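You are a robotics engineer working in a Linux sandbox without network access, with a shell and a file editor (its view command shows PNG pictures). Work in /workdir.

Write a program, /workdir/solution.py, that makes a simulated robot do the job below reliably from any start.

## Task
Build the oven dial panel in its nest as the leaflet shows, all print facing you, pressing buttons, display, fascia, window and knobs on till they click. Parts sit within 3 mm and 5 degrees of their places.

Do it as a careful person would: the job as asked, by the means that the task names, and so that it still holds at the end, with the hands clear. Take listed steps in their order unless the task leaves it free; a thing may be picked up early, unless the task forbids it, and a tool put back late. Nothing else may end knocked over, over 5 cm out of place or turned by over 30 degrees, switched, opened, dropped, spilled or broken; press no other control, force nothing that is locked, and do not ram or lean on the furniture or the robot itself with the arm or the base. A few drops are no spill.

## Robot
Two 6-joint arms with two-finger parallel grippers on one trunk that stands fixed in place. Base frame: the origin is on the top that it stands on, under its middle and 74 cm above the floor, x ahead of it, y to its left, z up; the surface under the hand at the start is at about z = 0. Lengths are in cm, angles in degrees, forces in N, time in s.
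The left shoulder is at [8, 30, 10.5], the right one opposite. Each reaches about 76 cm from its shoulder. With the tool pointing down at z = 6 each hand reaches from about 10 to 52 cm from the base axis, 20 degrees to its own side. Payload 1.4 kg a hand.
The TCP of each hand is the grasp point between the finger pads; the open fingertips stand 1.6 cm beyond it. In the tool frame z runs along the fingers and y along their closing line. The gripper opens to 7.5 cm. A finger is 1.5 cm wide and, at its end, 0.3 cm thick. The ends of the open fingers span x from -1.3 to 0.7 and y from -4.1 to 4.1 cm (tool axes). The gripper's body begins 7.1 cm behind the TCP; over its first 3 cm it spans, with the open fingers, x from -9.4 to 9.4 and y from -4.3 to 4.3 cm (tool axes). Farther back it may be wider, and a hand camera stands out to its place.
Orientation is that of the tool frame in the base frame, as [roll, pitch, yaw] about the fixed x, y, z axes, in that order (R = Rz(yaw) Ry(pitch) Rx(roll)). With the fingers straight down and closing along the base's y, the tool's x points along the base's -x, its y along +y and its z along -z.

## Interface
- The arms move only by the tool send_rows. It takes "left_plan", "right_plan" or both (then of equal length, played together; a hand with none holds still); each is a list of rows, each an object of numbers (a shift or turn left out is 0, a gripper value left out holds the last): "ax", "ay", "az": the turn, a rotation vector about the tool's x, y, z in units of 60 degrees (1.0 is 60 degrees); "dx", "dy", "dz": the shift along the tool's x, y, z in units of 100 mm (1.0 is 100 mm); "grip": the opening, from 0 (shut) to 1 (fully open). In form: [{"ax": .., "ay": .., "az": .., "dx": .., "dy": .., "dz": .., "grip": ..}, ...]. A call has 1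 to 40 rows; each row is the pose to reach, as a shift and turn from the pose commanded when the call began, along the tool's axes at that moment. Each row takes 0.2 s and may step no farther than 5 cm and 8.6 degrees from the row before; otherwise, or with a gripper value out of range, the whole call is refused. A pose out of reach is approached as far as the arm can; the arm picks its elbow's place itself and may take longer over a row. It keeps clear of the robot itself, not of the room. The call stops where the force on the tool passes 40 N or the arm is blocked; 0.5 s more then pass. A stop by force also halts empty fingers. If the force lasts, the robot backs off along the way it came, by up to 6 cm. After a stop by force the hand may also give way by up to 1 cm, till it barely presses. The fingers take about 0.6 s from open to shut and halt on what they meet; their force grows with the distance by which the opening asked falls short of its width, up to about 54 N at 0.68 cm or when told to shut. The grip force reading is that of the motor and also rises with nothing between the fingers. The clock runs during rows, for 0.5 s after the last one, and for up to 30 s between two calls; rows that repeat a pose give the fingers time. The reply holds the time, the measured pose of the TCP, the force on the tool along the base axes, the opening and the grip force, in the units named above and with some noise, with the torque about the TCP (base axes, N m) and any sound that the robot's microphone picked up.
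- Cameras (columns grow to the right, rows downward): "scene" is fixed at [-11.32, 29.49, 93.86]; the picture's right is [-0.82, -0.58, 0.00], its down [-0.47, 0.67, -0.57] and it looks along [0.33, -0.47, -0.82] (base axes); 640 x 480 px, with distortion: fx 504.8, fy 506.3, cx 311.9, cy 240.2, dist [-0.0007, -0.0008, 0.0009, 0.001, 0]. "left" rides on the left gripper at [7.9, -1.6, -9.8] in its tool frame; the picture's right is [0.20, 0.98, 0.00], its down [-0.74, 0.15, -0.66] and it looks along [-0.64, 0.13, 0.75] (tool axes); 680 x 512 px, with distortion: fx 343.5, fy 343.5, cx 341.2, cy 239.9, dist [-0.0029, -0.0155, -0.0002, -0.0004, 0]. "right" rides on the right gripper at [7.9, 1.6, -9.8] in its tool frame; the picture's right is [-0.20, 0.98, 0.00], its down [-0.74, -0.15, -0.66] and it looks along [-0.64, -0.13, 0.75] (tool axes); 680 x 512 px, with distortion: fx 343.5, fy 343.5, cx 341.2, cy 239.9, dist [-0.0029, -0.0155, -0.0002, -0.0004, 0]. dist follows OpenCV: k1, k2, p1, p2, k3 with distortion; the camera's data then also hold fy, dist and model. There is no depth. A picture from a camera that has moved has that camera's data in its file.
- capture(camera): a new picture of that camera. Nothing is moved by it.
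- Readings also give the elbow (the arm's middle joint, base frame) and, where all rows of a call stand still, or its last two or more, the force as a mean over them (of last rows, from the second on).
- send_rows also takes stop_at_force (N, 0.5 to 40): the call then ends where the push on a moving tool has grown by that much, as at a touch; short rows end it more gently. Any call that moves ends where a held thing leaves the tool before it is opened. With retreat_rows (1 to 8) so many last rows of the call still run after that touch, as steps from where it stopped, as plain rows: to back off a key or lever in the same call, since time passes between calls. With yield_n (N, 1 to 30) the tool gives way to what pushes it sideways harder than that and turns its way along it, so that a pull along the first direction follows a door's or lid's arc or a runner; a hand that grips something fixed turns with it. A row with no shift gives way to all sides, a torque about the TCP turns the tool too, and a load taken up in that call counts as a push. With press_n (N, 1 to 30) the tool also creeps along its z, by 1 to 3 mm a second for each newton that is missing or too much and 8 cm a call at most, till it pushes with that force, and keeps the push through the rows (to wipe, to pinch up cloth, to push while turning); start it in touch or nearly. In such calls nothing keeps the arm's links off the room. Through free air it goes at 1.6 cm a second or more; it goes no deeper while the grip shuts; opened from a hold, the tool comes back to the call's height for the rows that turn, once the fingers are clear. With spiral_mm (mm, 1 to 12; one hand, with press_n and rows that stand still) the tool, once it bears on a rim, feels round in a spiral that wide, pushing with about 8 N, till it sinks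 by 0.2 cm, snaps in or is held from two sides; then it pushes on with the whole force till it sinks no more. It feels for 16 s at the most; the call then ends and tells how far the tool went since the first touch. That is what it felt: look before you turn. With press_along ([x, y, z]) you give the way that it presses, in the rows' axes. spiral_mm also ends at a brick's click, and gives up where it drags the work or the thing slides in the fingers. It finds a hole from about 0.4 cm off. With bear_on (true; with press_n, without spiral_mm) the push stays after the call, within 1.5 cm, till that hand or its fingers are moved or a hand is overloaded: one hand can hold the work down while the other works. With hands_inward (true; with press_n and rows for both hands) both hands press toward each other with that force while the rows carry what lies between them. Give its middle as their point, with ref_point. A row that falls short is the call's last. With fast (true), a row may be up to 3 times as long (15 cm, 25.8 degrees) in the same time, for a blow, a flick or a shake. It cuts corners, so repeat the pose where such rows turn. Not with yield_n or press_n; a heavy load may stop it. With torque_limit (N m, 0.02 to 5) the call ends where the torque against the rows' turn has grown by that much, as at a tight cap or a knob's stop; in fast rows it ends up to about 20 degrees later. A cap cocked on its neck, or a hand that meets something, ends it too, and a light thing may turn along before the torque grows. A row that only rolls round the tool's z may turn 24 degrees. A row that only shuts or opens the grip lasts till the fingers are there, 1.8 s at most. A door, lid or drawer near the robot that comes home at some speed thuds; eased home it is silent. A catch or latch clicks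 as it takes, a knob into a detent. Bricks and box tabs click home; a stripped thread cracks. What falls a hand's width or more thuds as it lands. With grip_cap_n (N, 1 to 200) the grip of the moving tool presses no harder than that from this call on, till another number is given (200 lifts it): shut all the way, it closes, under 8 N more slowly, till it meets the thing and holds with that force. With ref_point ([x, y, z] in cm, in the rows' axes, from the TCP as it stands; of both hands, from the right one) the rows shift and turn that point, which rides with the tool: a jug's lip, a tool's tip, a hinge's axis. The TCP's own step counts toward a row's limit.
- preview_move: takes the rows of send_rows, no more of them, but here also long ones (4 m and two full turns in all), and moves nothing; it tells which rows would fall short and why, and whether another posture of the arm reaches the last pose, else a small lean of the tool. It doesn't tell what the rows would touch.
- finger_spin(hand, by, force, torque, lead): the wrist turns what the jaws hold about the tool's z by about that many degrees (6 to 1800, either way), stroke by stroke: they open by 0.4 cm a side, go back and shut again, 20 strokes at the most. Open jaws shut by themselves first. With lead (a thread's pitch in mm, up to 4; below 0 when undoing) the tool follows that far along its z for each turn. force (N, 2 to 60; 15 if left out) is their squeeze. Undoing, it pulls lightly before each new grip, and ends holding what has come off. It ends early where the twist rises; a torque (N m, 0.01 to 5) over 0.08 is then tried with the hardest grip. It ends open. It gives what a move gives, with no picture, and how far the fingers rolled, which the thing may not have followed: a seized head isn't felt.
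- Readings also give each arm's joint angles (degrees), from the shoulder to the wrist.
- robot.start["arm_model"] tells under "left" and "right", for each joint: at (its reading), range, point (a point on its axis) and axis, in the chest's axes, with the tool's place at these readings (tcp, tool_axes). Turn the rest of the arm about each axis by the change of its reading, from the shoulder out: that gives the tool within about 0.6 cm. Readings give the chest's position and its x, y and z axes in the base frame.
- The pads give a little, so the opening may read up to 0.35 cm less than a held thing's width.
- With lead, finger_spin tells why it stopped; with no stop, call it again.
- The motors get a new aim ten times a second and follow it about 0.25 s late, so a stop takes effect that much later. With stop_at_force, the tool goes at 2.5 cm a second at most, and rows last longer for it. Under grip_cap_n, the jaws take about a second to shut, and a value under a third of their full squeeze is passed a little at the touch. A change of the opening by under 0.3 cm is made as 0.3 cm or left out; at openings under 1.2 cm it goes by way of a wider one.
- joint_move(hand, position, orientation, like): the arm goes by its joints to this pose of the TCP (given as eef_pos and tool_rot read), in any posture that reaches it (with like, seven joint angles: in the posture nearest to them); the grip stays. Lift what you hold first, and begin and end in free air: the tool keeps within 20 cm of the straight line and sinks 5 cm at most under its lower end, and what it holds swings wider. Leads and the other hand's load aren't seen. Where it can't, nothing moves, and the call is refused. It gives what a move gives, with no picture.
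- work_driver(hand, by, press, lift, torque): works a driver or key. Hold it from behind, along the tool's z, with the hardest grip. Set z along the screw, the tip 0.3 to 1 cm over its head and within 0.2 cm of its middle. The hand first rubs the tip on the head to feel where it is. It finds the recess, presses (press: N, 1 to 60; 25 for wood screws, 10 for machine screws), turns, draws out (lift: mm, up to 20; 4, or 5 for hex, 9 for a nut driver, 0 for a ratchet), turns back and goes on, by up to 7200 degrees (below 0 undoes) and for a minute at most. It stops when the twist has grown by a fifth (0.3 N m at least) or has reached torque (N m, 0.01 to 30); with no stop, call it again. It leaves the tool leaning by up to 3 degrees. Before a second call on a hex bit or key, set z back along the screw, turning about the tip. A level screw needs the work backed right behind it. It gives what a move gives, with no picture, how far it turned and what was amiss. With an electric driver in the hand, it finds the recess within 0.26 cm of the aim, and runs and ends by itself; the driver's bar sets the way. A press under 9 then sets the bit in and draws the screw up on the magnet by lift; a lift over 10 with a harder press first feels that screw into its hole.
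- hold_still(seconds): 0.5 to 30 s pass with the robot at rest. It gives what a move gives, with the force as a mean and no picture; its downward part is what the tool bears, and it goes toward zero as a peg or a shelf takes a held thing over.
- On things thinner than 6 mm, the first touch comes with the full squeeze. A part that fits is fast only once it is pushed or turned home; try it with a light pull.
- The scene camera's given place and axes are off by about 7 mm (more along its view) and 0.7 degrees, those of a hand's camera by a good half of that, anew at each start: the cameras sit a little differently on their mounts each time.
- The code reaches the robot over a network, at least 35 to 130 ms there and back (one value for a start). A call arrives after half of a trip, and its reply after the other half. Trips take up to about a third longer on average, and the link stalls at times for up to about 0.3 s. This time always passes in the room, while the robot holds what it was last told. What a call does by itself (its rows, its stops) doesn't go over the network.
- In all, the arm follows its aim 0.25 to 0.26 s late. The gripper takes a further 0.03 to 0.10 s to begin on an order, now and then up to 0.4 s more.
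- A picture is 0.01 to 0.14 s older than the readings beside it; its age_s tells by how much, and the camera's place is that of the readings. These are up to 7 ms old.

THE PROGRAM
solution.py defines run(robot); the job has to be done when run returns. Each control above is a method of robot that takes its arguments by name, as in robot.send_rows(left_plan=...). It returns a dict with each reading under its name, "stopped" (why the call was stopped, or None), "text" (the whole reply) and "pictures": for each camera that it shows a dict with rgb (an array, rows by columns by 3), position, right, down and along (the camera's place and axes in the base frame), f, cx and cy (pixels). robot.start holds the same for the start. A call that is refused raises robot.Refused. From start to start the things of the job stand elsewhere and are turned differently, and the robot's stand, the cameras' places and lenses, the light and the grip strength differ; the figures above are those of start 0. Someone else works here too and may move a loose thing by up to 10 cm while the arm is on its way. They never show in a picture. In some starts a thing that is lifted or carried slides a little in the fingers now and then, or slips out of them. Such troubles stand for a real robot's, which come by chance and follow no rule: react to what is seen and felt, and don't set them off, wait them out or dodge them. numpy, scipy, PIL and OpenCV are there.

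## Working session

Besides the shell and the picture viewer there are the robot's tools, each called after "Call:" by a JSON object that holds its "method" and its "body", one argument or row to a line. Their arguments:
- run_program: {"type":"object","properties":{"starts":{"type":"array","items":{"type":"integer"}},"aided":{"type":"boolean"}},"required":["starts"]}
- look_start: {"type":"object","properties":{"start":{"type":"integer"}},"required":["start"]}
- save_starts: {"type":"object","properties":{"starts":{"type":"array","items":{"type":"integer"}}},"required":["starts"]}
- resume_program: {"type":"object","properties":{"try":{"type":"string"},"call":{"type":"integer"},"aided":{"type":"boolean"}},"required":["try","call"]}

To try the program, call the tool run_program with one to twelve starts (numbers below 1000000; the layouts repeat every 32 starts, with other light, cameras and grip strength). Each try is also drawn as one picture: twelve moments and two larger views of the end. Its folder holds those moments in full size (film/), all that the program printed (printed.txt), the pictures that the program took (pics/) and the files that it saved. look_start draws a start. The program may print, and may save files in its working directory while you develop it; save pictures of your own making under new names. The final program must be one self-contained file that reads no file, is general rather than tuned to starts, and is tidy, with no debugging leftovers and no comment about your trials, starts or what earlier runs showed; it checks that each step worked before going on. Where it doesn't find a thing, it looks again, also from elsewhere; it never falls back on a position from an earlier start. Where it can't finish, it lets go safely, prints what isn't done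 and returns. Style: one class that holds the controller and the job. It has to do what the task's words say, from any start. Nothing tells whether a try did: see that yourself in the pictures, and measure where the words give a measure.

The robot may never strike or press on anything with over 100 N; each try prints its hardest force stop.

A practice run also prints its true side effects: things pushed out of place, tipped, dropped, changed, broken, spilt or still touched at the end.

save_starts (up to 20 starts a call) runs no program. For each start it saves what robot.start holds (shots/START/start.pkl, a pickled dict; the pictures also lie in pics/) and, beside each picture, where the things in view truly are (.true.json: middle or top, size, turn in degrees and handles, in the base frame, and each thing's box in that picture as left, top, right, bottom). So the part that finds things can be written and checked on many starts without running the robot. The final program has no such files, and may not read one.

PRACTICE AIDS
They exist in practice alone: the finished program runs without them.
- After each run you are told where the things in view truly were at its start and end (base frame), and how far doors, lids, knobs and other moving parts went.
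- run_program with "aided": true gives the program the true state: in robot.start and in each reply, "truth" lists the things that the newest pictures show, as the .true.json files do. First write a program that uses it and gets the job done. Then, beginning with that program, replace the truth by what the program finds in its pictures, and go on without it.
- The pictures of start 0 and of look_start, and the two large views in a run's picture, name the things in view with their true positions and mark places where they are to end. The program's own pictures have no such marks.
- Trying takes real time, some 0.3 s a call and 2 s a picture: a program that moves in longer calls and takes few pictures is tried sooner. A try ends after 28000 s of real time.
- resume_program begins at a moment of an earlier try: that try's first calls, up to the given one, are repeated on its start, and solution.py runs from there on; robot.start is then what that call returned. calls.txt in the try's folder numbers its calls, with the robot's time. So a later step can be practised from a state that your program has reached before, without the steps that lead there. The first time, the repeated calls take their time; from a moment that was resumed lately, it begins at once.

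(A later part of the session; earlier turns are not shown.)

```bash
cd /workdir; cat src/h_job.py src/g_plan.py
```

```text
    # ------------------------------------------------------------ taking, setting down and seating

    def posture(self, arm, tool):
        links = self.links_for(arm, tool, 0.5)
        if links is None:
            raise Hitch("a place is out of reach")
        return links

    def examine(self, arm, thing):
        """Looks at a loose part from near by, and finds it there anew."""
        shot = self.look(arm)
        result = self.seek(shot, thing, thing.pose, 0.6, 240)
        thing.result = result  # DEV
        if result.share < 0.45 or result.count < 20:
            self.refuted.append((thing.name, thing.pose[:2, 3]))
            if sum(name == thing.name for name, _ in self.refuted) > 1:
                raise self.mishap(thing, "the %s again isn't where it was")
            raise Hitch("the %s isn't where it was" % thing.name)
        self.accept(shot, thing, result)

    def take(self, thing, pick):
        """Grips a part and lifts it. False if it lies so differently that the grip has to be planned anew."""
        arm, grip = pick.arm, pick.grip

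        def goal(height):
            """The grip, drawn up between the fingers."""
            pose = thing.pose @ pick.turn
            return shift(*(height * upward(pose @ grip.shut))) @ pose @ grip.pose

        opening = min(grip.width + 1.5, 7.5)
        self.travel(arm, self.posture(arm, shift(z=3.0) @ goal(0)), opening)
        self.examine(arm, thing)
        change = to_twist(inverse(pick.pose) @ thing.pose)
        if (np.linalg.norm(change[:3]) > 1.5 or np.linalg.norm(change[3:]) > 15
                or self.hold_cost(arm, goal(0), self.hand_points(opening - 0.5), self.obstacles(thing), 2.0) is None):
            return False
        self.glide(arm, goal(1.8))
        if not self.measure(self.look(arm), thing):
            self.examine(arm, thing)
        self.settle(arm, goal(1.6), TIPS, grip.width / 2, 0.2)
        self.glide(arm, goal(0))
        if self.above(arm, goal(0), TIPS) > 0.6:
            raise self.mishap(thing, "the fingers met something over the %s")
        self.settle(arm, goal(0), TIPS, grip.width / 2, 0.07)
        self.set_fingers(arm, 0.0)
        if not grip.width - 0.5 < arm.opening < grip.width + 0.2 + grip.skew / 25:
            raise self.mishap(thing, "the fingers missed the %s")
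        # Shutting centres the part between the pads and squares it to them.
        thing.pose = thing.pose @ pick.turn
        slope, lever = self.relation(arm, arm.links, thing), adjoint(grip.pose @ shift(*TIPS))
        off = to_twist(inverse(thing.pose @ grip.pose) @ self.tool(arm)) * [1, 0, 1, 0, 1, 0]
        thing.taken = thing.grasp = inverse(grip.shut @ to_pose(off))
        seating = spread(*[0.05 + grip.skew / 80] * 3, 0.7 + grip.skew / 2, 2.5, 0.7 + grip.skew / 2)
        thing.taken_doubt = slope @ self.doubt @ slope.T / 2 + lever @ seating @ lever.T
        thing.slid_doubt = thing.taken_doubt + lever @ spread(0.25, 0, 0.3, 0, 8, 0) @ lever.T
        thing.pick, thing.squeezed = pick, arm.opening
        arm.held, thing.pose = thing, None
        self.rise(arm, 5.0 if thing.kind.fallen else 3.0)
        thing.kind = thing.kind if grip.onto else KINDS[thing.name]
        return True

    def above(self, arm, goal, point):
        """How much higher a point of the tool is than at the goal."""
        return (apply(self.tool(arm), point) - apply(goal, point))[2]

    def lower(self, arm, goal, point, stages):
        """Lowers the tool toward a pose, to these heights over it, till something bears it; returns its last height."""
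        for stage in stages:
            slack = arm.slack
            for _ in range(2):  # friction in the joints may hold the tool back once
                self.glide(arm, shift(z=stage) @ goal, 0.3)
                left = self.above(arm, goal, point)
                self.staged(arm, goal, point, stage)  # DEV
                if left < stage + 0.2:
                    break
            else:
                arm.slack = slack
                break
        return left

    def release(self, arm, room):
        """Opens the fingers and lifts them clear."""
        thing, arm.held = arm.held, None
        self.put(thing, self.tool(arm) @ thing.grasp, spread(0.3, 0.3, 0.2, 3, 3, 3))
        self.set_fingers(arm, thing.pick.grip.width + room)
        self.rise(arm, 5.0 if thing.kind.fallen else 3.0)

    def set_down(self, arm, pose):
        thing = arm.held
        thing.moves += 1
        self.travel(arm, self.posture(arm, shift(z=3.0) @ pose @ inverse(thing.grasp)))
        self.look(arm)
        self.glide(arm, shift(z=1.2) @ pose @ inverse(thing.grasp))
        self.lower(arm, pose @ inverse(thing.grasp), TIPS, (0.4, -0.1))
        self.ease(arm)
        self.release(arm, 1.5)
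        self.examine(arm, thing)

    def jostle_board(self):
        """A push may shift the board a little on its posts."""
        if self.board.seat is not None:
            self.loosen(self.board, spread(0.04, 0.04, 0.01, 0, 0, 0.15))

    def insert(self, arm, step, turned):
        """Pushes the held part into its seat, trying beside it till it goes down and, if it is to, clicks."""
        thing, kind = arm.held, arm.held.kind

        def goal(height, offset=(0, 0)):
            return self.seat_of(step) @ turned @ shift(z=height) @ inverse(thing.grasp) @ shift(*offset)

        def foot():
            return apply(thing.grasp, [0, 0, kind.low])

        hover = self.hover_height(thing, step)
        self.travel(arm, self.posture(arm, goal(hover)))
        self.look(arm)
        self.glide(arm, goal(hover - 0.5))
        for offset in SEARCH:
            self.glide(arm, goal(kind.entry + 0.7, offset))
            for _ in range(3):
                if not {"nest", "board"} & set(self.look(arm).shows):
                    raise Hitch("the panel can't be seen")
                if not self.settle(arm, goal(kind.entry + 0.55, offset), foot(), kind.length / 2, 0.08):
                    break
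            # Going straight down, the joints keep their way, so each stage makes up for the errors of the last.
            tool = self.tool(arm)
            home = shift(*(apply(goal(0, offset), foot()) - apply(tool, foot()))) @ tool
            stages = [kind.entry + 0.25, *np.arange(kind.entry - 0.05, kind.tight, -0.6), kind.tight - 0.1]
            self.snapped = False
            left = self.lower(arm, home, foot(), stages)
            if kind.rubbed and 0.15 < left < 1.4:
                self.push(arm, shift(z=left - 0.3) @ home, foot(), 6, RUBS)
                left = self.above(arm, home, foot())
            for force in (8, 15, 22, 30) if kind.clicks else (6, 12)[:1 + (left > 0.15)]:
                if not self.snapped and not arm.adrift and (force < 20 or left < 0.25):
                    self.push(arm, shift(z=max(left - 0.3, min(left, 0.1))) @ home, foot(), force)
                    left = self.above(arm, home, foot())
            self.ease(arm)
            if self.above(arm, goal(0), foot()) > 0.15:
                self.look(arm)
            if self.snapped == kind.clicks and self.above(arm, goal(0), foot()) < (0.4 if kind.clicks else 0.25):
                return
            self.rise(arm, kind.entry + 1.2 - self.above(arm, goal(0), foot()))
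            self.jostle_board()
            if arm.adrift:
                self.resync(arm)
        raise Hitch("the %s doesn't go in" % thing.name)

    def height_seen(self, arm, thing, step, turned):
        """How far above its seat a picture shows a part, or None if it doesn't show it there."""
        tip = 8 / max(thing.kind.length, 4)
        for again in (False, True):
            if again:
                self.rise(arm, 2.0)
            thing.pose = None
            shot = self.look(arm)
            self.put(thing, self.seat_of(step) @ turned, spread(0.07, 0.07, 0.4, 1.5, tip, tip), self.named[step.base])
            expected = self.expect(shot, thing)
            result = fit_well(shot.view, thing.kind.carried, expected.pose, expected.doubt)
            thing.result = result  # DEV
            self.kept(shot, thing)  # DEV
            if result.share > 0.33:
                self.learn(expected, result)
                return (inverse(self.seat_of(step)) @ thing.pose)[2, 3]
        return None

    def seat(self, arm, step, turned):
        """Fits the held part, lets go, and checks that it is home."""
        thing = arm.held
        self.insert(arm, step, turned)
        self.release(arm, 0.6)
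        height = self.height_seen(arm, thing, step, turned)
        if not thing.kind.clicks and (height is None or height > 0.35):
            raise self.mishap(thing, "the %s isn't in its seat")
        self.add_to_panel(thing, step)

    def add_to_panel(self, thing, step):
        """Makes a fitted part one with the landmark that it sits on. To the other landmark it only hides things."""
        base = self.named[step.base]
        play = spread(0.07, 0.07, 0.05, 0.4, 0.15, 0.3) if thing is self.board else np.zeros((6, 6))
        self.put(thing, base.pose @ inverse(base.seat) @ step.seat, play, base)
        thing.seat = step.seat
        for landmark in (self.nest, self.board):
            if landmark.seat is not None and landmark is not thing:
                shape = moved(thing.kind.fitted, inverse(landmark.seat) @ step.seat)
                shows = landmark is base and thing is not self.board
                landmark.shape = joined([landmark.shape, shape if shows else plain(shape)])
        self.jostle_board()
        self.steps.pop(0)

    # ------------------------------------------------------------ the job

    def advance(self):
        """Takes one part, and seats it or sets it down in a better place."""
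        step = self.steps[0]
        way = self.plan(step)
        if self.take(way.thing, way.pick):
            if way.seats:
                self.seat(way.pick.arm, step, way.place.turn)
            else:
                self.set_down(way.pick.arm, way.place.pose @ way.place.turn)

    def withdraw(self, arm):
        """Lifts a hand clear, sets down what it holds, and parks it."""
        if not arm.held and arm.grip == 0 and arm.opening > 0.3:
            self.set_fingers(arm, arm.opening + 1.0)
        if self.tool(arm)[2, 3] < 11:
            self.rise(arm, 5.0)
        if arm.held:
            way = self.detour(arm.held, [arm.held.pick])
            if way is None:
                raise Hitch("there is no room for the %s" % arm.held.name)
            self.set_down(arm, way.place.pose @ way.place.turn)
        self.park(arm)

    def clear_hands(self):
        for arm in self.arms:
            if not arm.parked:
                self.withdraw(arm)

    def build(self):
        for arm in self.arms:
            self.find_mount(arm, self.robot.start["pictures"][arm.hand])
        lost, tries, reason = True, 0, None
        while self.steps and tries < 12:
            left = len(self.steps)
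            try:
                if lost:
                    self.survey()
                lost = False
                self.advance()
            except (Hitch, self.robot.Refused) as hitch:
                lost, reason = True, hitch
                self.hitched(hitch)  # DEV
            tries = tries + 1 if len(self.steps) == left else 0
        for _ in range(3):
            try:
                self.clear_hands()
            except (Hitch, self.robot.Refused):
                continue
        if self.steps:
            print("Not fitted: %s (%s)." % (", ".join(step.name for step in self.steps), reason))


def run(robot):
    PanelBuilder(robot).build()

    # ------------------------------------------------------------ looking

    def shoot(self, arm):
        shot = self.make_shot(arm, self.robot.capture(camera=arm.hand)["pictures"][arm.hand])
        self.attend(shot)
        return shot

    def look(self, arm):
        """Takes a picture and lets the landmarks in it tell where the hand is."""
        shot = self.shoot(arm)
        if arm.held:
            self.measure_held(shot)
            shot.view = blanked(shot.view, arm.held.kind, inverse(arm.mount) @ arm.held.grasp)
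        marks = [thing for thing in self.known() if thing.name in GROUND or thing is self.board and thing.seat is not None]
        shot.shows = [thing.name for thing in marks if self.measure(shot, thing)]
        return shot

    @staticmethod
    def measure_held(shot):
        """Measures how the part sits in the fingers, and whether it has slid there."""
        arm, thing = shot.arm, shot.arm.held
        guess = inverse(arm.mount) @ thing.taken
        result = fit_widely(shot.view, thing.kind.carried, guess, thing.taken_doubt)
        slid = fit_well(shot.view, thing.kind.carried, guess, thing.slid_doubt)
        thing.result, thing.slid = result, slid  # DEV
        if slid.share > 0.5 and slid.count > 1.2 * result.count + 3:
            thing.taken = thing.grasp = arm.mount @ slid.pose
        elif result.share > 0.3:
            thing.grasp = arm.mount @ result.pose

    def sweep(self, posture, azimuths):
        """Pictures of the table from high above, with each arm in turn."""
        shots = []
        for arm in self.arms:
            side = np.array([1, 1, 1, 1, 1, 1] if arm.hand == "right" else [-1, 1, 1, 1, -1, -1])
            for azimuth in azimuths:
                goal = side * [azimuth, *posture]
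                arm.parked = False
                self.send(arm, self.along([arm.command, goal, goal, goal]), 0.0)
                shots.append(self.shoot(arm))
            self.park(arm)
        return shots

    def look_closer(self, point, backs):
        """A picture of a place on the table from one of these distances, or None if no arm gets there."""
        solids, points = self.obstacles(), self.hand_points(0.0)
        for arm in sorted(self.arms, key=lambda arm: np.linalg.norm(SHOULDER[arm.hand] - point)):
            azimuth = yaw_of(np.outer(point - SHOULDER[arm.hand], X))
            for lean, roll, back in product((0, 15, 30, 45), (90, -90, 0), backs):
                pose = shift(*point) @ turn(Z, azimuth) @ turn(Y, -lean) @ turn(Z, roll) @ DOWN @ shift(z=-back)
                links = self.links_for(arm, pose)
                if links is not None and self.clearance(arm, links, points, solids) > 3:
                    self.travel(arm, links, 0.0)
                    return self.look(arm)
        return None

    def search(self, shots, wary):
        """Searches shots for what is missing, and looks closer where it seems to be and where it was.

        If wary, a thing that lies flat waits till what it may lie on is found.
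        """
        for thing in self.things:
            needs = ["nest", *(thing.kind.lies_on if wary and thing.kind.flat else ())]
            if thing.pose is not None or any(self.named[name].pose is None for name in needs if name != thing.name):
                continue
            if thing.name == "leaflet":
                self.find_leaflet(thing, shots)
                continue
            hints = self.find(thing, shots, wary and thing is not self.nest)
            backs = (16, 11) if thing.kind.length > 10 else (11, 16)
            for point in [*hints[:1], thing.last, *hints[1:3]] if self.named["leaflet"].pose is not None else ():
                shot = thing.pose is None and point is not None and self.look_closer(point, backs)
                if shot:
                    shots.append(shot)
                    self.find(thing, shots if thing.kind.fallen and thing.kind.length > 10 else [shot])

    def survey(self):
        """Finds afresh all that isn't in the panel, looking from more places while something is missing."""
        shots = []
        for sweep in SWEEPS:
            self.clear_hands()
            shots += self.sweep(*sweep)
            if sweep is SWEEPS[0]:
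                for thing in self.known(self.named["leaflet"]):
                    if thing.seat is None:
                        thing.last, thing.pose = thing.pose[:3, 3], None
                for shot in shots if self.nest.pose is not None else ():
                    self.attend(shot)
                    self.measure(shot, self.nest)
            self.search(shots, sweep is not SWEEPS[-1])
            if len(self.known()) == len(self.things):
                return

    # ------------------------------------------------------------ choosing how to take and place a part

    def seat_of(self, step):
        """Where a step's part belongs. The fascia has to fit both the plate and the board's buttons."""
        board = self.nest.pose if self.board.seat is None else self.board.pose @ inverse(self.board.seat)
        share = 1.0 if step.base == "board" else 0.5 if step.name == "fascia" else 0.0
        return self.nest.pose @ to_pose(share * to_twist(inverse(self.nest.pose) @ board)) @ step.seat

    def hover_height(self, thing, step):
        """How far above its seat a part is clear of the panel."""
        top = max(other.seat[2, 3] + other.kind.high for other in self.things if other.seat is not None)
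        over = top + 1.0 - step.seat[2, 3] - thing.kind.low if thing.kind.length > 10 else 0
        return max(over, thing.kind.entry + 2.0)

    def hold_cost(self, arm, tool, points, solids, lift):
        """What speaks against a pose of the tool, or None if the arm can't come down to it."""
        links, above = self.links_for(arm, tool), self.links_for(arm, shift(z=lift) @ tool)
        if links is None or above is None:
            return None
        room, points = self.elbow_room(arm, tool), self.arm_points(arm, links, points)
        gap, lowest = min(distances(points + up * Z, solids).min() for up in (0, 1.5, 3)), points[:, 2].min()
        if gap < 0.03 or lowest < -0.25 or room < 0:
            return None
        barred = sum(np.all(abs(q - some) < NEARBY) for q in arm.barred for some in (links, above))
        return (3 * max(0, 0.5 - gap) + 4 * max(0, 0.1 - lowest) + max(0, 55 - links[2]) / 20
                + max(0, links[2] - 130) / 15 + max(0, abs(links[5]) - 100) / 15 + abs(links[5]) / 400
                + (lean_of(tool @ DOWN) / 40) ** 2 + max(0, 2.5 - room) / 2 + 5 * barred)

    def best_turn(self, arm, thing, pose, grip, solids, wider=1.5, step=15, lift=3.0):
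        """The cheapest of a thing's equal poses at which an arm can hold it so, with its cost, or None."""
        points = np.vstack([self.hand_points(min(grip.width + more, 7.5)) for more in (0, wider)])
        turns = [turn(Z, yaw) for yaw in range(0, 360, step if thing.kind.round else 360 if thing.kind.keyed else 180)]
        costs = (self.hold_cost(arm, pose @ turned @ grip.pose, points, solids, lift) for turned in turns)
        return cheapest(Record(arm=arm, grip=grip, pose=pose, turn=turned, cost=cost)
                        for turned, cost in zip(turns, costs) if cost is not None)

    def picks(self, thing, pose):
        solids = self.obstacles(thing)
        found = (self.best_turn(arm, thing, pose, grip, solids)
                 for arm, grip in product(self.arms, thing.kind.grips))
        return sorted(filter(None, found), key=lambda pick: pick.cost + pick.grip.cost)

    def seatings(self, thing, step):
        """The ways to hold a part at its seat, by arm and grip."""
        solids = self.obstacles(thing, *self.on_nest())
        found = (self.best_turn(arm, thing, self.seat_of(step), grip, solids, 0.5, 90, self.hover_height(thing, step))
                 for arm, grip in product(self.arms, thing.kind.grips) if grip.seats)
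        ways = list(filter(None, found))
        for way in ways:  # a stretched arm can't make fine moves
            way.cost += max(0, 72 - self.posture(way.arm, way.pose @ way.turn @ way.grip.pose)[2]) / 4
        return ways

    def direct(self, thing, pose, seatings):
        """The cheapest way to take a part from a pose and seat it with the same grip, or None."""
        solids, options = self.obstacles(thing), []
        for place in seatings:
            pick = self.best_turn(place.arm, thing, pose, place.grip, solids)
            if pick:
                options.append(Record(thing=thing, pick=pick, place=place, seats=True,
                                      cost=pick.cost + place.cost + 2 * place.grip.cost))
        return cheapest(options)

    def free_spots(self, thing, near):
        """Places on the bare table with room round them, those nearest to some points first."""
        kind, (x, y) = thing.kind, self.nest.pose[:2, 3]
        poses = [shift(x + dx, y + dy) @ turn(Z, yaw) for dx in range(-15, 28, 3) for dy in range(-45, 46, 3)
                 for yaw in ([0] if kind.round else range(0, 360, 30))]
        poses.sort(key=lambda pose: sum(np.sum((pose[:2, 3] - at[:2]) ** 2) for at in near))
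        solids, points = self.obstacles(thing), self.outline_points(kind) * [1, 1, 0] + [0, 0, 0.15]
        solids = [planes[abs(planes[:, 2]) < 0.9] for planes in solids]
        return (pose for pose in poses if distances(apply(pose, points), solids).min() > 3.0)

    def onward_cost(self, thing, pose, seatings):
        """What it takes to seat a part that is let go at a pose; if it lies upset there, to take it once more."""
        level, stance = settled(thing.kind, pose)
        if stance is not thing.kind.stances[0]:
            return min((pick.cost + pick.grip.cost + 5 for pick in self.picks(thing, level @ stance)), default=99)
        way = self.direct(thing, level @ stance, seatings)
        return way.cost if way else 99

    def detour(self, thing, picks=None):
        """The cheapest way to set a part down where it can then be taken for its seat, or None."""
        picks = picks or self.picks(thing, thing.pose)
        if not picks:
            return None
        seatings = self.seatings(thing, next(step for step in self.steps if step.name == thing.name))
        near = [SHOULDER[way.arm.hand] + 22 * X for way in (cheapest(seatings), picks[0]) if way]
        solids, options = self.obstacles(thing), []
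        tasks = [(pick, stance) for pick in picks[:6] for stance in pick.grip.onto or thing.kind.stances]
        for ground in islice(self.free_spots(thing, near), 2500):
            for pick, stance in tasks:
                place = self.best_turn(pick.arm, thing, ground @ stance, pick.grip, solids, 1.0, 30)
                if place:
                    cost = 2 + 4 * thing.moves + pick.cost + pick.grip.cost + place.cost
                    cost += self.onward_cost(thing, ground @ stance, seatings)
                    options.append(Record(thing=thing, pick=pick, place=place, seats=False, cost=cost))
                    break
            if sum(option.cost < 99 for option in options) >= (4 if thing.kind.round else 20):
                break
        return cheapest(options)

    def near(self, thing, margin, above=-1.0):
        """The loose parts whose foot comes within a margin of a thing's outline and is higher than its own."""
        kind, level = thing.kind, shift(*thing.pose[:2, 3]) @ turn(Z, yaw_of(thing.pose))
        foot = apply(thing.pose, box_corners(kind))[:, 2].min()
        solids = moved(bulk(0, 0, kind.length + 2 * margin, kind.width + 2 * margin, foot + above, 20), level).solids
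        return [other for other in self.loose(thing)
                if distances(apply(other.pose, self.outline_points(other.kind)), solids).min() < 0]

    def on_nest(self):
        return self.near(self.nest, 0.8)

    def plan(self, step):
        """What to do next for a step: seat its part, or set it or what is in the way down elsewhere."""
        parts = [thing for thing in self.loose() if thing.name == step.name]
        if not parts:
            missing = [thing for thing in self.things if thing.name == step.name and thing.pose is None]
            raise self.mishap(missing[0], "the %s wasn't found")
        ways = [self.detour(other) for thing in self.on_nest() or parts if thing.kind.length > 10
                for other in self.near(thing, 0.0, 0.5)]
        if not any(ways):
            ways = [self.detour(thing) for thing in self.on_nest()]
        if not any(ways):
            ways = [self.direct(thing, thing.pose, self.seatings(thing, step)) for thing in parts]
            if not any(way and way.cost < 4 for way in ways):
                ways += [self.detour(thing) for thing in parts]
        if not any(ways):
            ways = [self.detour(other) for other in self.near(parts[0], 3.0)]
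        if not any(ways):
            raise Hitch("there is no way to take the %s" % step.name)
        return cheapest(ways)
```

```bash
cd /workdir; cat src/e_map.py
```

```text
# ---------------------------------------------------------------- the controller and the job

HANDS = ("left", "right")
HOME = np.array([0.0, 25.0, 75.0, 80.0, 0.0, 0.0])
OFFSETS = spread(0.8, 0.8, 1.4, 2.8, 1.6, 2.5)
DRIFT = spread(0.2, 0.3, 0.3, 0.5, 0.35, 0.3)
BACKLASH = np.array([0.19, 0.0, 0.0, 0.1, 0.07, 0.0])  # between a joint's reading and its link
PLAY = np.array([0.29, 0.1, 0.52, 0.44, 0.39, 0.37])  # by which friction holds a joint short of its command
STIFFNESS = np.radians([80.0, 80.0, 80.0, 10.0, 10.0, 10.0])  # N m a degree
TIPS = np.array([0.0, 0.0, 1.2])
SWEEPS = (((8, 72, 85, -26, 90), (-55, -25, 5, 35, 65)), ((8, 72, 85, 26, -90), (-85, -60, -35, -10, 15, 40)),
          ((10, 65, 85, 0, 0), (-80, -55, -30, -5, 20, 45, 70)))
SEARCH = ((0, 0), (0, 0), (0.14, 0), (-0.14, 0), (0, 0.12), (0, -0.12), (0.28, 0), (-0.28, 0),
          *product((0.17, -0.17), repeat=2))
RUBS = [min(1, i / 10, (33 - i) / 4) * np.array([5.5 * np.cos(i * np.pi / 4), 5.5 * np.sin(i * np.pi / 4),
                                                 0.32 * np.sin(i * 0.55)]) for i in range(1, 33)]
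ROW_KEYS, ROW_UNITS = ("dx", "dy", "dz", "ax", "ay", "az"), (10, 10, 10, 60, 60, 60)
NEARBY = (6, 8, 12, 20, 20, 25)  # postures that differ by less are likely to meet the same obstacle
FIXTURES = [*block(circle(-2, 0, 17, 8), 0, 90, ANY, show="").solids,
            *(block(circle(*at[:2], 12, 8), 0, 16, ANY, show="").solids[0] for at in SHOULDER.values()),
            *(bulk(*at[:2], 8, 21, 0, 0.6).solids[0] for at in SHOULDER.values())]
WRIST_POINTS = [*product((4, 9.8), (-3, 3), (-10.4, -4.4)), *product((-3.5, 3.5), (-3.5, 3.5), (3,))]
FOREARM_POINTS = [(x, y, z) for x in (5, 11, 17) for y in (-3, 3) for z in (3, 9)]
LOW_THINGS = bulk(0, 0, 400, 400, -9, 2.0).solids  # what may lie anywhere on the table


def sag(q):
    """By how much the arm's weight bends it at the shoulder, more than at home."""
    return np.array([0, 0.65 * (np.sin(np.radians(q[1])) - np.sin(np.radians(HOME[1]))), 0, 0, 0, 0])


def cheapest(options):
    return min(filter(None, options), key=lambda option: option.cost, default=None)


class Hitch(Exception):
    """Something didn't go as planned."""


class PanelBuilder:
    """Finds the parts, keeps track of them and of the arms' true places, and builds the panel.

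    One Kalman filter holds the pose of each thing and the errors of each arm's readings: offsets of
    the joints, a drift of them that changes with the posture, and a shift of the whole arm.
    """

    def __init__(self, robot):
        self.robot, self.reply = robot, robot.start
        self.things = [Record(name=name, kind=kind, shape=kind.shape, pose=None, seat=None, last=None, moves=0)
                       for name, kind in KINDS.items() for _ in range(kind.count)]
        for i, thing in enumerate(self.things):
            thing.slot = slice(30 + 6 * i, 36 + 6 * i)
        self.named = {thing.name: thing for thing in self.things}
        self.nest, self.board = self.named["nest"], self.named["board"]
        self.nest.seat = np.eye(4)
        self.steps, self.snapped, self.refuted = list(STEPS), False, []
        self.doubt = np.zeros((self.things[-1].slot.stop,) * 2)
        self.arms = [self.make_arm(hand, 15 * i) for i, hand in enumerate(HANDS)]

    def make_arm(self, hand, first):
        aim, picture = read_tool(self.reply, hand), self.reply["pictures"][hand]
        q, mount = joints_for(hand, aim), inverse(aim) @ read_camera(picture)
        arm = Record(hand=hand, aim=aim, command=q, joints=q, links=q, seen_at=q, slack=np.zeros((2, 6)),
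                     given_mount=mount, mount=mount, gains=make_view(picture).gains, errors=np.zeros(15),
                     slot=slice(first, first + 15), drift=slice(first + 6, first + 12),
                     opening=self.reply[hand + "_gripper_width"], grip=1.0, held=None, parked=True, adrift=False,
                     leaning=False, barred=[])
        # The errors nearly cancel at the tool's home.
        mix = np.eye(15)
        mix[12:, :6] = -(adjoint(shift(*-tool_pose(hand, HOME)[:3, 3])) @ joint_twists(joint_frames(hand, HOME)))[:3]
        self.doubt[arm.slot, arm.slot] = mix @ block_diag(OFFSETS, DRIFT, spread(0.4, 0.4, 0.4)) @ mix.T
        arm.surprise = mix @ block_diag(OFFSETS / 8, DRIFT, spread(0.3, 0.3, 0.3)) @ mix.T
        return arm

    @staticmethod
    def mishap(thing, what):
        """A hitch after which a part may lie anyhow."""
        thing.kind = FALLEN[thing.name]
        return Hitch(what % thing.name)

    # ------------------------------------------------------------ knowing where things are

    def known(self, *but):
        return [thing for thing in self.things if thing.pose is not None and all(thing is not other for other in but)]

    def loose(self, *but):
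        return [thing for thing in self.known(*but) if thing.kind.grips and thing.seat is None]

    @staticmethod
    def frames(arm, links):
        """The true frames of the joints and the tool at these readings."""
        base, true = shift(*arm.errors[12:]), links + sag(links) + arm.errors[:6] + arm.errors[6:12]
        return [base @ frame for frame in joint_frames(arm.hand, true)]

    def tool(self, arm, links=None):
        return self.frames(arm, arm.links if links is None else links)[-1]

    @staticmethod
    def links_for(arm, pose, margin=3.0):
        """The readings at which the tool truly has this pose, or None if it is out of reach."""
        true = joints_for(arm.hand, shift(*-arm.errors[12:]) @ pose)
        q = true - arm.errors[:6] - arm.errors[6:12]
        q -= sag(q - sag(q))
        within = (np.minimum(q, true) > JOINT_LOW + margin) & (q < JOINT_HIGH - margin)
        return q if within.all() else None

    def camera(self, shot):
        return self.tool(shot.arm, shot.links) @ shot.arm.mount

    def make_shot(self, arm, picture):
        joints = joints_for(arm.hand, read_camera(picture) @ inverse(arm.given_mount))
        view = make_view(picture, arm.gains)
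        arm.gains = view.gains
        cover_gripper(view, arm.hand, arm.mount, arm.opening)
        return Record(arm=arm, view=view, links=np.clip(arm.links, joints - BACKLASH, joints + BACKLASH))

    def find_mount(self, arm, picture):
        """Measures where the camera truly sits, from the outline of the open fingers."""
        guess = inverse(arm.given_mount)
        lever = adjoint(arm.given_mount)
        result = fit_widely(make_view(picture, arm.gains), finger_shape(arm.opening), guess,
                            lever @ spread(0.22, 0.22, 0.42, 0.3, 0.3, 0.3) @ lever.T)
        arm.mount = inverse(result.pose)
        return result.share

    def attend(self, shot):
        """Lets the arm's drift change with the posture of this shot."""
        arm = shot.arm
        keep = np.exp(-np.linalg.norm(shot.links - arm.seen_at) / 40)
        arm.seen_at = shot.links
        arm.errors[6:12] *= keep
        self.doubt[arm.drift] *= keep
        self.doubt[:, arm.drift] *= keep
        self.doubt[arm.drift, arm.drift] += (1 - keep ** 2) * DRIFT

    def relation(self, arm, links, thing):
        """How the filter's errors move a thing relative to the hand, in the thing's frame."""
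        slope = np.zeros((6, len(self.doubt)))
        slope[:, thing.slot] = np.eye(6)
        twists = joint_twists(self.frames(arm, links))
        slope[:, arm.slot] = -np.hstack([twists, twists, np.eye(6, 3)])
        return adjoint(inverse(thing.pose)) @ slope

    def expect(self, shot, thing):
        slope = self.relation(shot.arm, shot.links, thing)
        doubt = slope @ self.doubt @ slope.T + spread(0.015, 0.015, 0.03, 0.2, 0.1, 0.05)
        return Record(pose=inverse(self.camera(shot)) @ thing.pose, slope=slope, doubt=doubt)

    def learn(self, expected, result):
        """Updates the filter with a fit. The samples of a fit err together, so they count for less."""
        prior, information = np.linalg.inv(expected.doubt), result.information / 4
        pull = (prior + result.information) @ to_twist(inverse(expected.pose) @ result.pose) / 4
        after = np.linalg.inv(prior + information)
        gain = self.doubt @ expected.slope.T @ prior
        step = gain @ after @ pull
        self.doubt -= gain @ (expected.doubt - after) @ gain.T
        self.doubt = (self.doubt + self.doubt.T) / 2
        for arm in self.arms:
            arm.errors += step[arm.slot]
        for thing in self.known():
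            thing.pose = thing.pose @ to_pose(adjoint(inverse(thing.pose)) @ step[thing.slot])

    def put(self, thing, pose, doubt, base=None):
        """Starts a thing's record afresh; its doubt is counted from its base, if it has one."""
        self.doubt[thing.slot] = self.doubt[base.slot] if base else 0
        self.doubt[:, thing.slot] = self.doubt[:, base.slot] if base else 0
        thing.pose = pose
        self.loosen(thing, doubt)

    def loosen(self, thing, doubt):
        self.doubt[thing.slot, thing.slot] += adjoint(thing.pose) @ doubt @ adjoint(thing.pose).T

    def view_for(self, shot, thing):
        """A shot's view less the loose parts that may hide a thing."""
        view, eye = shot.view, inverse(self.camera(shot))
        for other in self.loose(thing):
            if thing.name in GROUND + other.kind.lies_on or thing.seat is not None:
                view = blanked(view, other.kind, eye @ other.pose)
        return view

    def measure(self, shot, thing):
        """Fits a thing where it is expected. True if it is there, False if not, None if it can't be seen."""
        arm, view, expected = shot.arm, self.view_for(shot, thing), self.expect(shot, thing)
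        result = fit_well(view, thing.shape, expected.pose, expected.doubt)
        if thing is self.nest and 0 < result.share < 0.6:  # the filter may be too sure of the arm
            slope = expected.slope[:, arm.slot]
            other = fit_well(view, thing.shape, expected.pose, expected.doubt + slope @ arm.surprise @ slope.T)
            if other.share > 0.5 and other.count > max(1.3 * result.count, 150):
                self.doubt[arm.slot, arm.slot] += arm.surprise
                expected, result = self.expect(shot, thing), other
                self.surprised(shot, other)  # DEV
        thing.result = result  # DEV
        if result.samples < 25:
            return None
        if result.share < 0.42:
            return False
        self.learn(expected, result)
        return True

    @staticmethod
    def lookalikes(kind, anyhow):
        """Turns that leave a thing's outline much as it is; if it may lie anyhow, also those that upset it."""
        turns = [np.eye(4)]
        if anyhow and kind.upsets:
            turns += [turn(X, angle) for angle in (90, 180, 270)]
            turns += [turn(Z, yaw) @ turn(X, 90) for yaw in range(30, 360, 30) if kind.round and yaw != 180]
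        middle = shift(z=kind.low / 2)
        return [middle @ turned @ inverse(middle) @ turn(Z, yaw) for turned in turns for yaw in (0, 180)[:1 + kind.keyed]]

    def seek(self, shot, thing, pose, wide, effort, anyhow=False):
        """Fits a thing within about `wide` of a pose, whichever way round. The filter stays as it is."""
        kind, view, camera, tasks = thing.kind, self.view_for(shot, thing), self.camera(shot), []
        for turned, leans in product(self.lookalikes(kind, anyhow), sorted({kind.leans, KINDS[thing.name].leans})):
            trial = Record(pose=pose @ turned, slot=thing.slot)
            if thing.name in ("nest", "rest") and trial.pose[0, 1] < 0:  # these face the robot
                continue
            slope = self.relation(shot.arm, shot.links, trial)[:, :30]
            slope[:2] = 0
            up = np.append(unit((camera - trial.pose)[:3, 3]) @ trial.pose[:3, :3] if kind.fallen else Z, np.zeros(3))
            lever = adjoint(inverse(trial.pose) @ shift(*trial.pose[:3, 3]) @ turn(Z, yaw_of(trial.pose)))
            yaw = 0.1 if kind.round and abs(trial.pose[2, 2]) > 0.5 else 4.0 if kind.length > 10 else 10.0
            doubt = (lever @ spread(wide * (1.5 if kind.length > 10 else 1.0), wide, 0.01, *leans, yaw) @ lever.T
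                     + np.outer(up, up) * kind.raised[1] ** 2 + slope @ self.doubt[:30, :30] @ slope.T)
            task = view, thing.shape, inverse(camera) @ trial.pose, doubt
            fits = [fit_widely(view, thing.shape, task[2] @ turn(X, lean), task[3])
                    for lean in ((0, -22, 22) if thing.name == "display" else (0,))]
            tasks.append((*task, max(fits, key=lambda f: f.merit)))

        def appeal(result):
            found = camera @ result.pose
            if kind.fallen:  # with its print out of view, it is taken to point the way it was thought to
                return result.merit * (1 + 0.05 * found[:3, 0] @ pose[:3, 0])
            slant = 0.6 * (thing.name == "display")  # its pins make it lean toward its lower edge
            return result.merit * (1 + slant * min(0, found[2, 1]))

        return max((polish(*task, effort) for task in sorted(tasks, key=lambda task: -appeal(task[-1]))[:4]), key=appeal)

    def ground(self, x, y):
        """The height of what a part would stand on at this place."""
        heights = np.arange(0.025, 6, 0.05)
        solids = self.obstacles(self.named["leaflet"], *self.loose())
        inside = distances(np.column_stack([np.tile([x, y], (len(heights), 1)), heights]), solids) < 0
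        return heights[inside].max(initial=-0.025) + 0.025

    def accept(self, shot, thing, result):
        """Enters a fit as the thing's new place: flat on the ground if that fits as well."""
        kind, pose = thing.kind, self.camera(shot) @ result.pose
        level, stance = settled(kind, pose)
        lever, yaw = adjoint(inverse(stance)), 0.1 if kind.round and abs(stance[2, 2]) > 0.5 else 40
        flat = self.ground(*level[:2, 3]) if kind.length < 10 else 0.0, 0.03, np.divide(kind.leans, 15)
        foot = pose @ inverse(stance)
        askew = kind.fallen and bool(foot[2, 3] > flat[0] + 0.4 or lean_of(foot) > 2 + 60 / kind.length)
        for height, rise, leans in (flat, (*kind.raised, kind.leans))[askew or not kind.flat:]:
            self.put(thing, shift(z=height) @ level @ stance, lever @ spread(20, 20, rise, *leans, yaw) @ lever.T)
            expected = self.expect(shot, thing)
            task = self.view_for(shot, thing), thing.shape, expected.pose, expected.doubt
            again = polish(*task, fit(*task, (6, 4, 3), result.pose), 50)
            if again.merit > 0.72 * result.merit:
                break
        self.learn(expected, again)

    def spots(self, shots, kind):
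        """The likeliest places of a kind of thing by its colours: not on known things, but those it may lie on."""
        found = []
        for shot in shots:
            free, eye = np.ones_like(shot.view.free), inverse(self.camera(shot))
            for other in self.known():
                corners = np.maximum(apply(other.pose, box_corners(other.kind)), [-999, -999, 0])
                cover(shot.view, free, apply(eye, corners), 0, 2 * (other.name in kind.lies_on))
            found += [(*one, shot) for one in spot(shot.view, self.camera(shot), kind, free * shot.view.free)]
        return sorted(found, key=lambda one: -one[0])[:12]

    def trust(self, thing, pose):
        """Less for each time that a thing turned out not to be at this place."""
        return 0.4 ** sum(name == thing.name and np.hypot(*(at - pose[:2, 3])) < 1.5 for name, at in self.refuted)

    def likenesses(self, thing, shots, wary):
        """Ranked fits of a thing in single shots. If wary, one from afar has to be good to be sure."""
        kind, finds = thing.kind, []
        for looks in [kind, altered(kind, **kind.askew)] if kind.askew else [kind]:
            for colour, pose, shot in self.spots(shots, looks):
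                far, trust = np.linalg.norm((self.camera(shot) - pose)[:3, 3]) > 27, self.trust(thing, pose)
                bar = (0.17 if kind.length < 10 else 0.12) * (1.7 if wary and far else 1.0)
                if all(colour * trust * 0.8 / bar > other.rank for other in finds):
                    result = self.seek(shot, thing, pose, 0.3 + kind.length / 20, 30 if far else 100, kind.fallen)
                    score = colour * result.share ** 2 / bar
                    finds.append(Record(sure=score > 1 and not (far and kind.fallen), rank=score * trust, shot=shot,
                                        result=result, at=pose[:3, 3]))
                    finds[-1].colour, finds[-1].share = colour, result.share  # DEV
        return finds

    def agreements(self, thing, shots):
        """Fits of a long part that has fallen, ranked by how well all the shots bear them out."""
        finds, loose = [], np.linalg.inv(spread(2, 2, 2, 15, 15, 15))
        views = [self.view_for(shot, thing) for shot in shots]
        for _, pose, shot in self.spots(shots, thing.kind)[:9]:
            result = self.seek(shot, thing, pose, 1.6, 30, True)
            for _ in range(2):
                pose = self.camera(shot) @ result.pose
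                doubt = np.linalg.inv(result.information / 4 + loose) + spread(0.3, 0.3, 0.3, 1, 1, 1)
                fits = [fit(view, thing.shape, inverse(self.camera(other)) @ pose, doubt, (8, 5, 3))
                        for view, other in zip(views, shots)]
                result, shot = max(zip(fits, shots), key=lambda pair: pair[0].merit)
            count, samples, merit = np.sum([(one.count, one.samples, one.merit) for one in fits], 0)
            finds.append(Record(sure=count > 0.45 * samples, rank=merit * self.trust(thing, pose), shot=shot,
                                result=result, at=pose[:3, 3]))
            finds[-1].colour, finds[-1].share = merit / 100, count / max(samples, 1)  # DEV
        return finds

    def find(self, thing, shots, wary=False):
        """Searches shots for a thing whose place is unknown, and returns hints of where it may be."""
        jointly = thing.kind.fallen and thing.kind.length > 10
        finds = self.agreements(thing, shots) if jointly else self.likenesses(thing, shots, wary)
        finds.sort(key=lambda find: -find.rank)
        thing.best = Record(colour=finds[0].colour, share=finds[0].share) if finds else Record(colour=0, share=0)  # DEV
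        self.finds = finds  # DEV
        if finds and finds[0].sure:
            self.attend(finds[0].shot)
            self.accept(finds[0].shot, thing, finds[0].result)
            for shot in shots:
                if shot is not finds[0].shot:
                    self.attend(shot)
                    self.measure(shot, thing)
        return [find.at for i, find in enumerate(finds) if all(np.linalg.norm(find.at - other.at) > 5 for other in finds[:i])]

    def find_leaflet(self, thing, shots):
        """Searches for the leaflet by its lower part: paper inside its edges, the table outside."""
        kind, lean = thing.kind, turn(X, 60)
        rim = [((x, 0), (0, -1)) for x in np.linspace(-17, 17, 12)]
        rim += [((side * kind.length / 2, y), (side, 0)) for side in (-1, 1) for y in (1, 3, 5, 7)]
        offsets = np.array([-2.2, -1.2, -0.4, 0.4, 1.2, 2.2])
        points = np.array([(*(np.array(at) + offset * np.array(out)), 0) for at, out in rim for offset in offsets])
        points = np.maximum(apply(lean, points), [-999, -999, 0])
        poses = np.array([shift(x, y) @ turn(Z, yaw) for x in np.arange(14, 32) + self.nest.pose[0, 3] - 4
                          for y in np.arange(-15, 15.1, 1.2) + self.nest.pose[1, 3] for yaw in range(-108, -71, 3)])
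        points, scores = points @ poses[:, :3, :3].transpose(0, 2, 1) + poses[:, None, :3, 3], 0
        for shot in shots:
            tones = tone(shot.view.rgb)
            paper = np.float32((likeness(tones, kind.colours) - likeness(tones, [TABLE])) * shot.view.free)
            seen = sample(paper, project(shot.view, apply(inverse(self.camera(shot)), points)))
            scores = scores - seen @ np.sign(np.tile(offsets, len(rim)))
        thing.best = Record(colour=scores.max() / 100, share=0)  # DEV
        if scores.max() > 20:
            self.put(thing, poses[scores.argmax()] @ lean @ shift(y=kind.width / 2), np.zeros((6, 6)))
```

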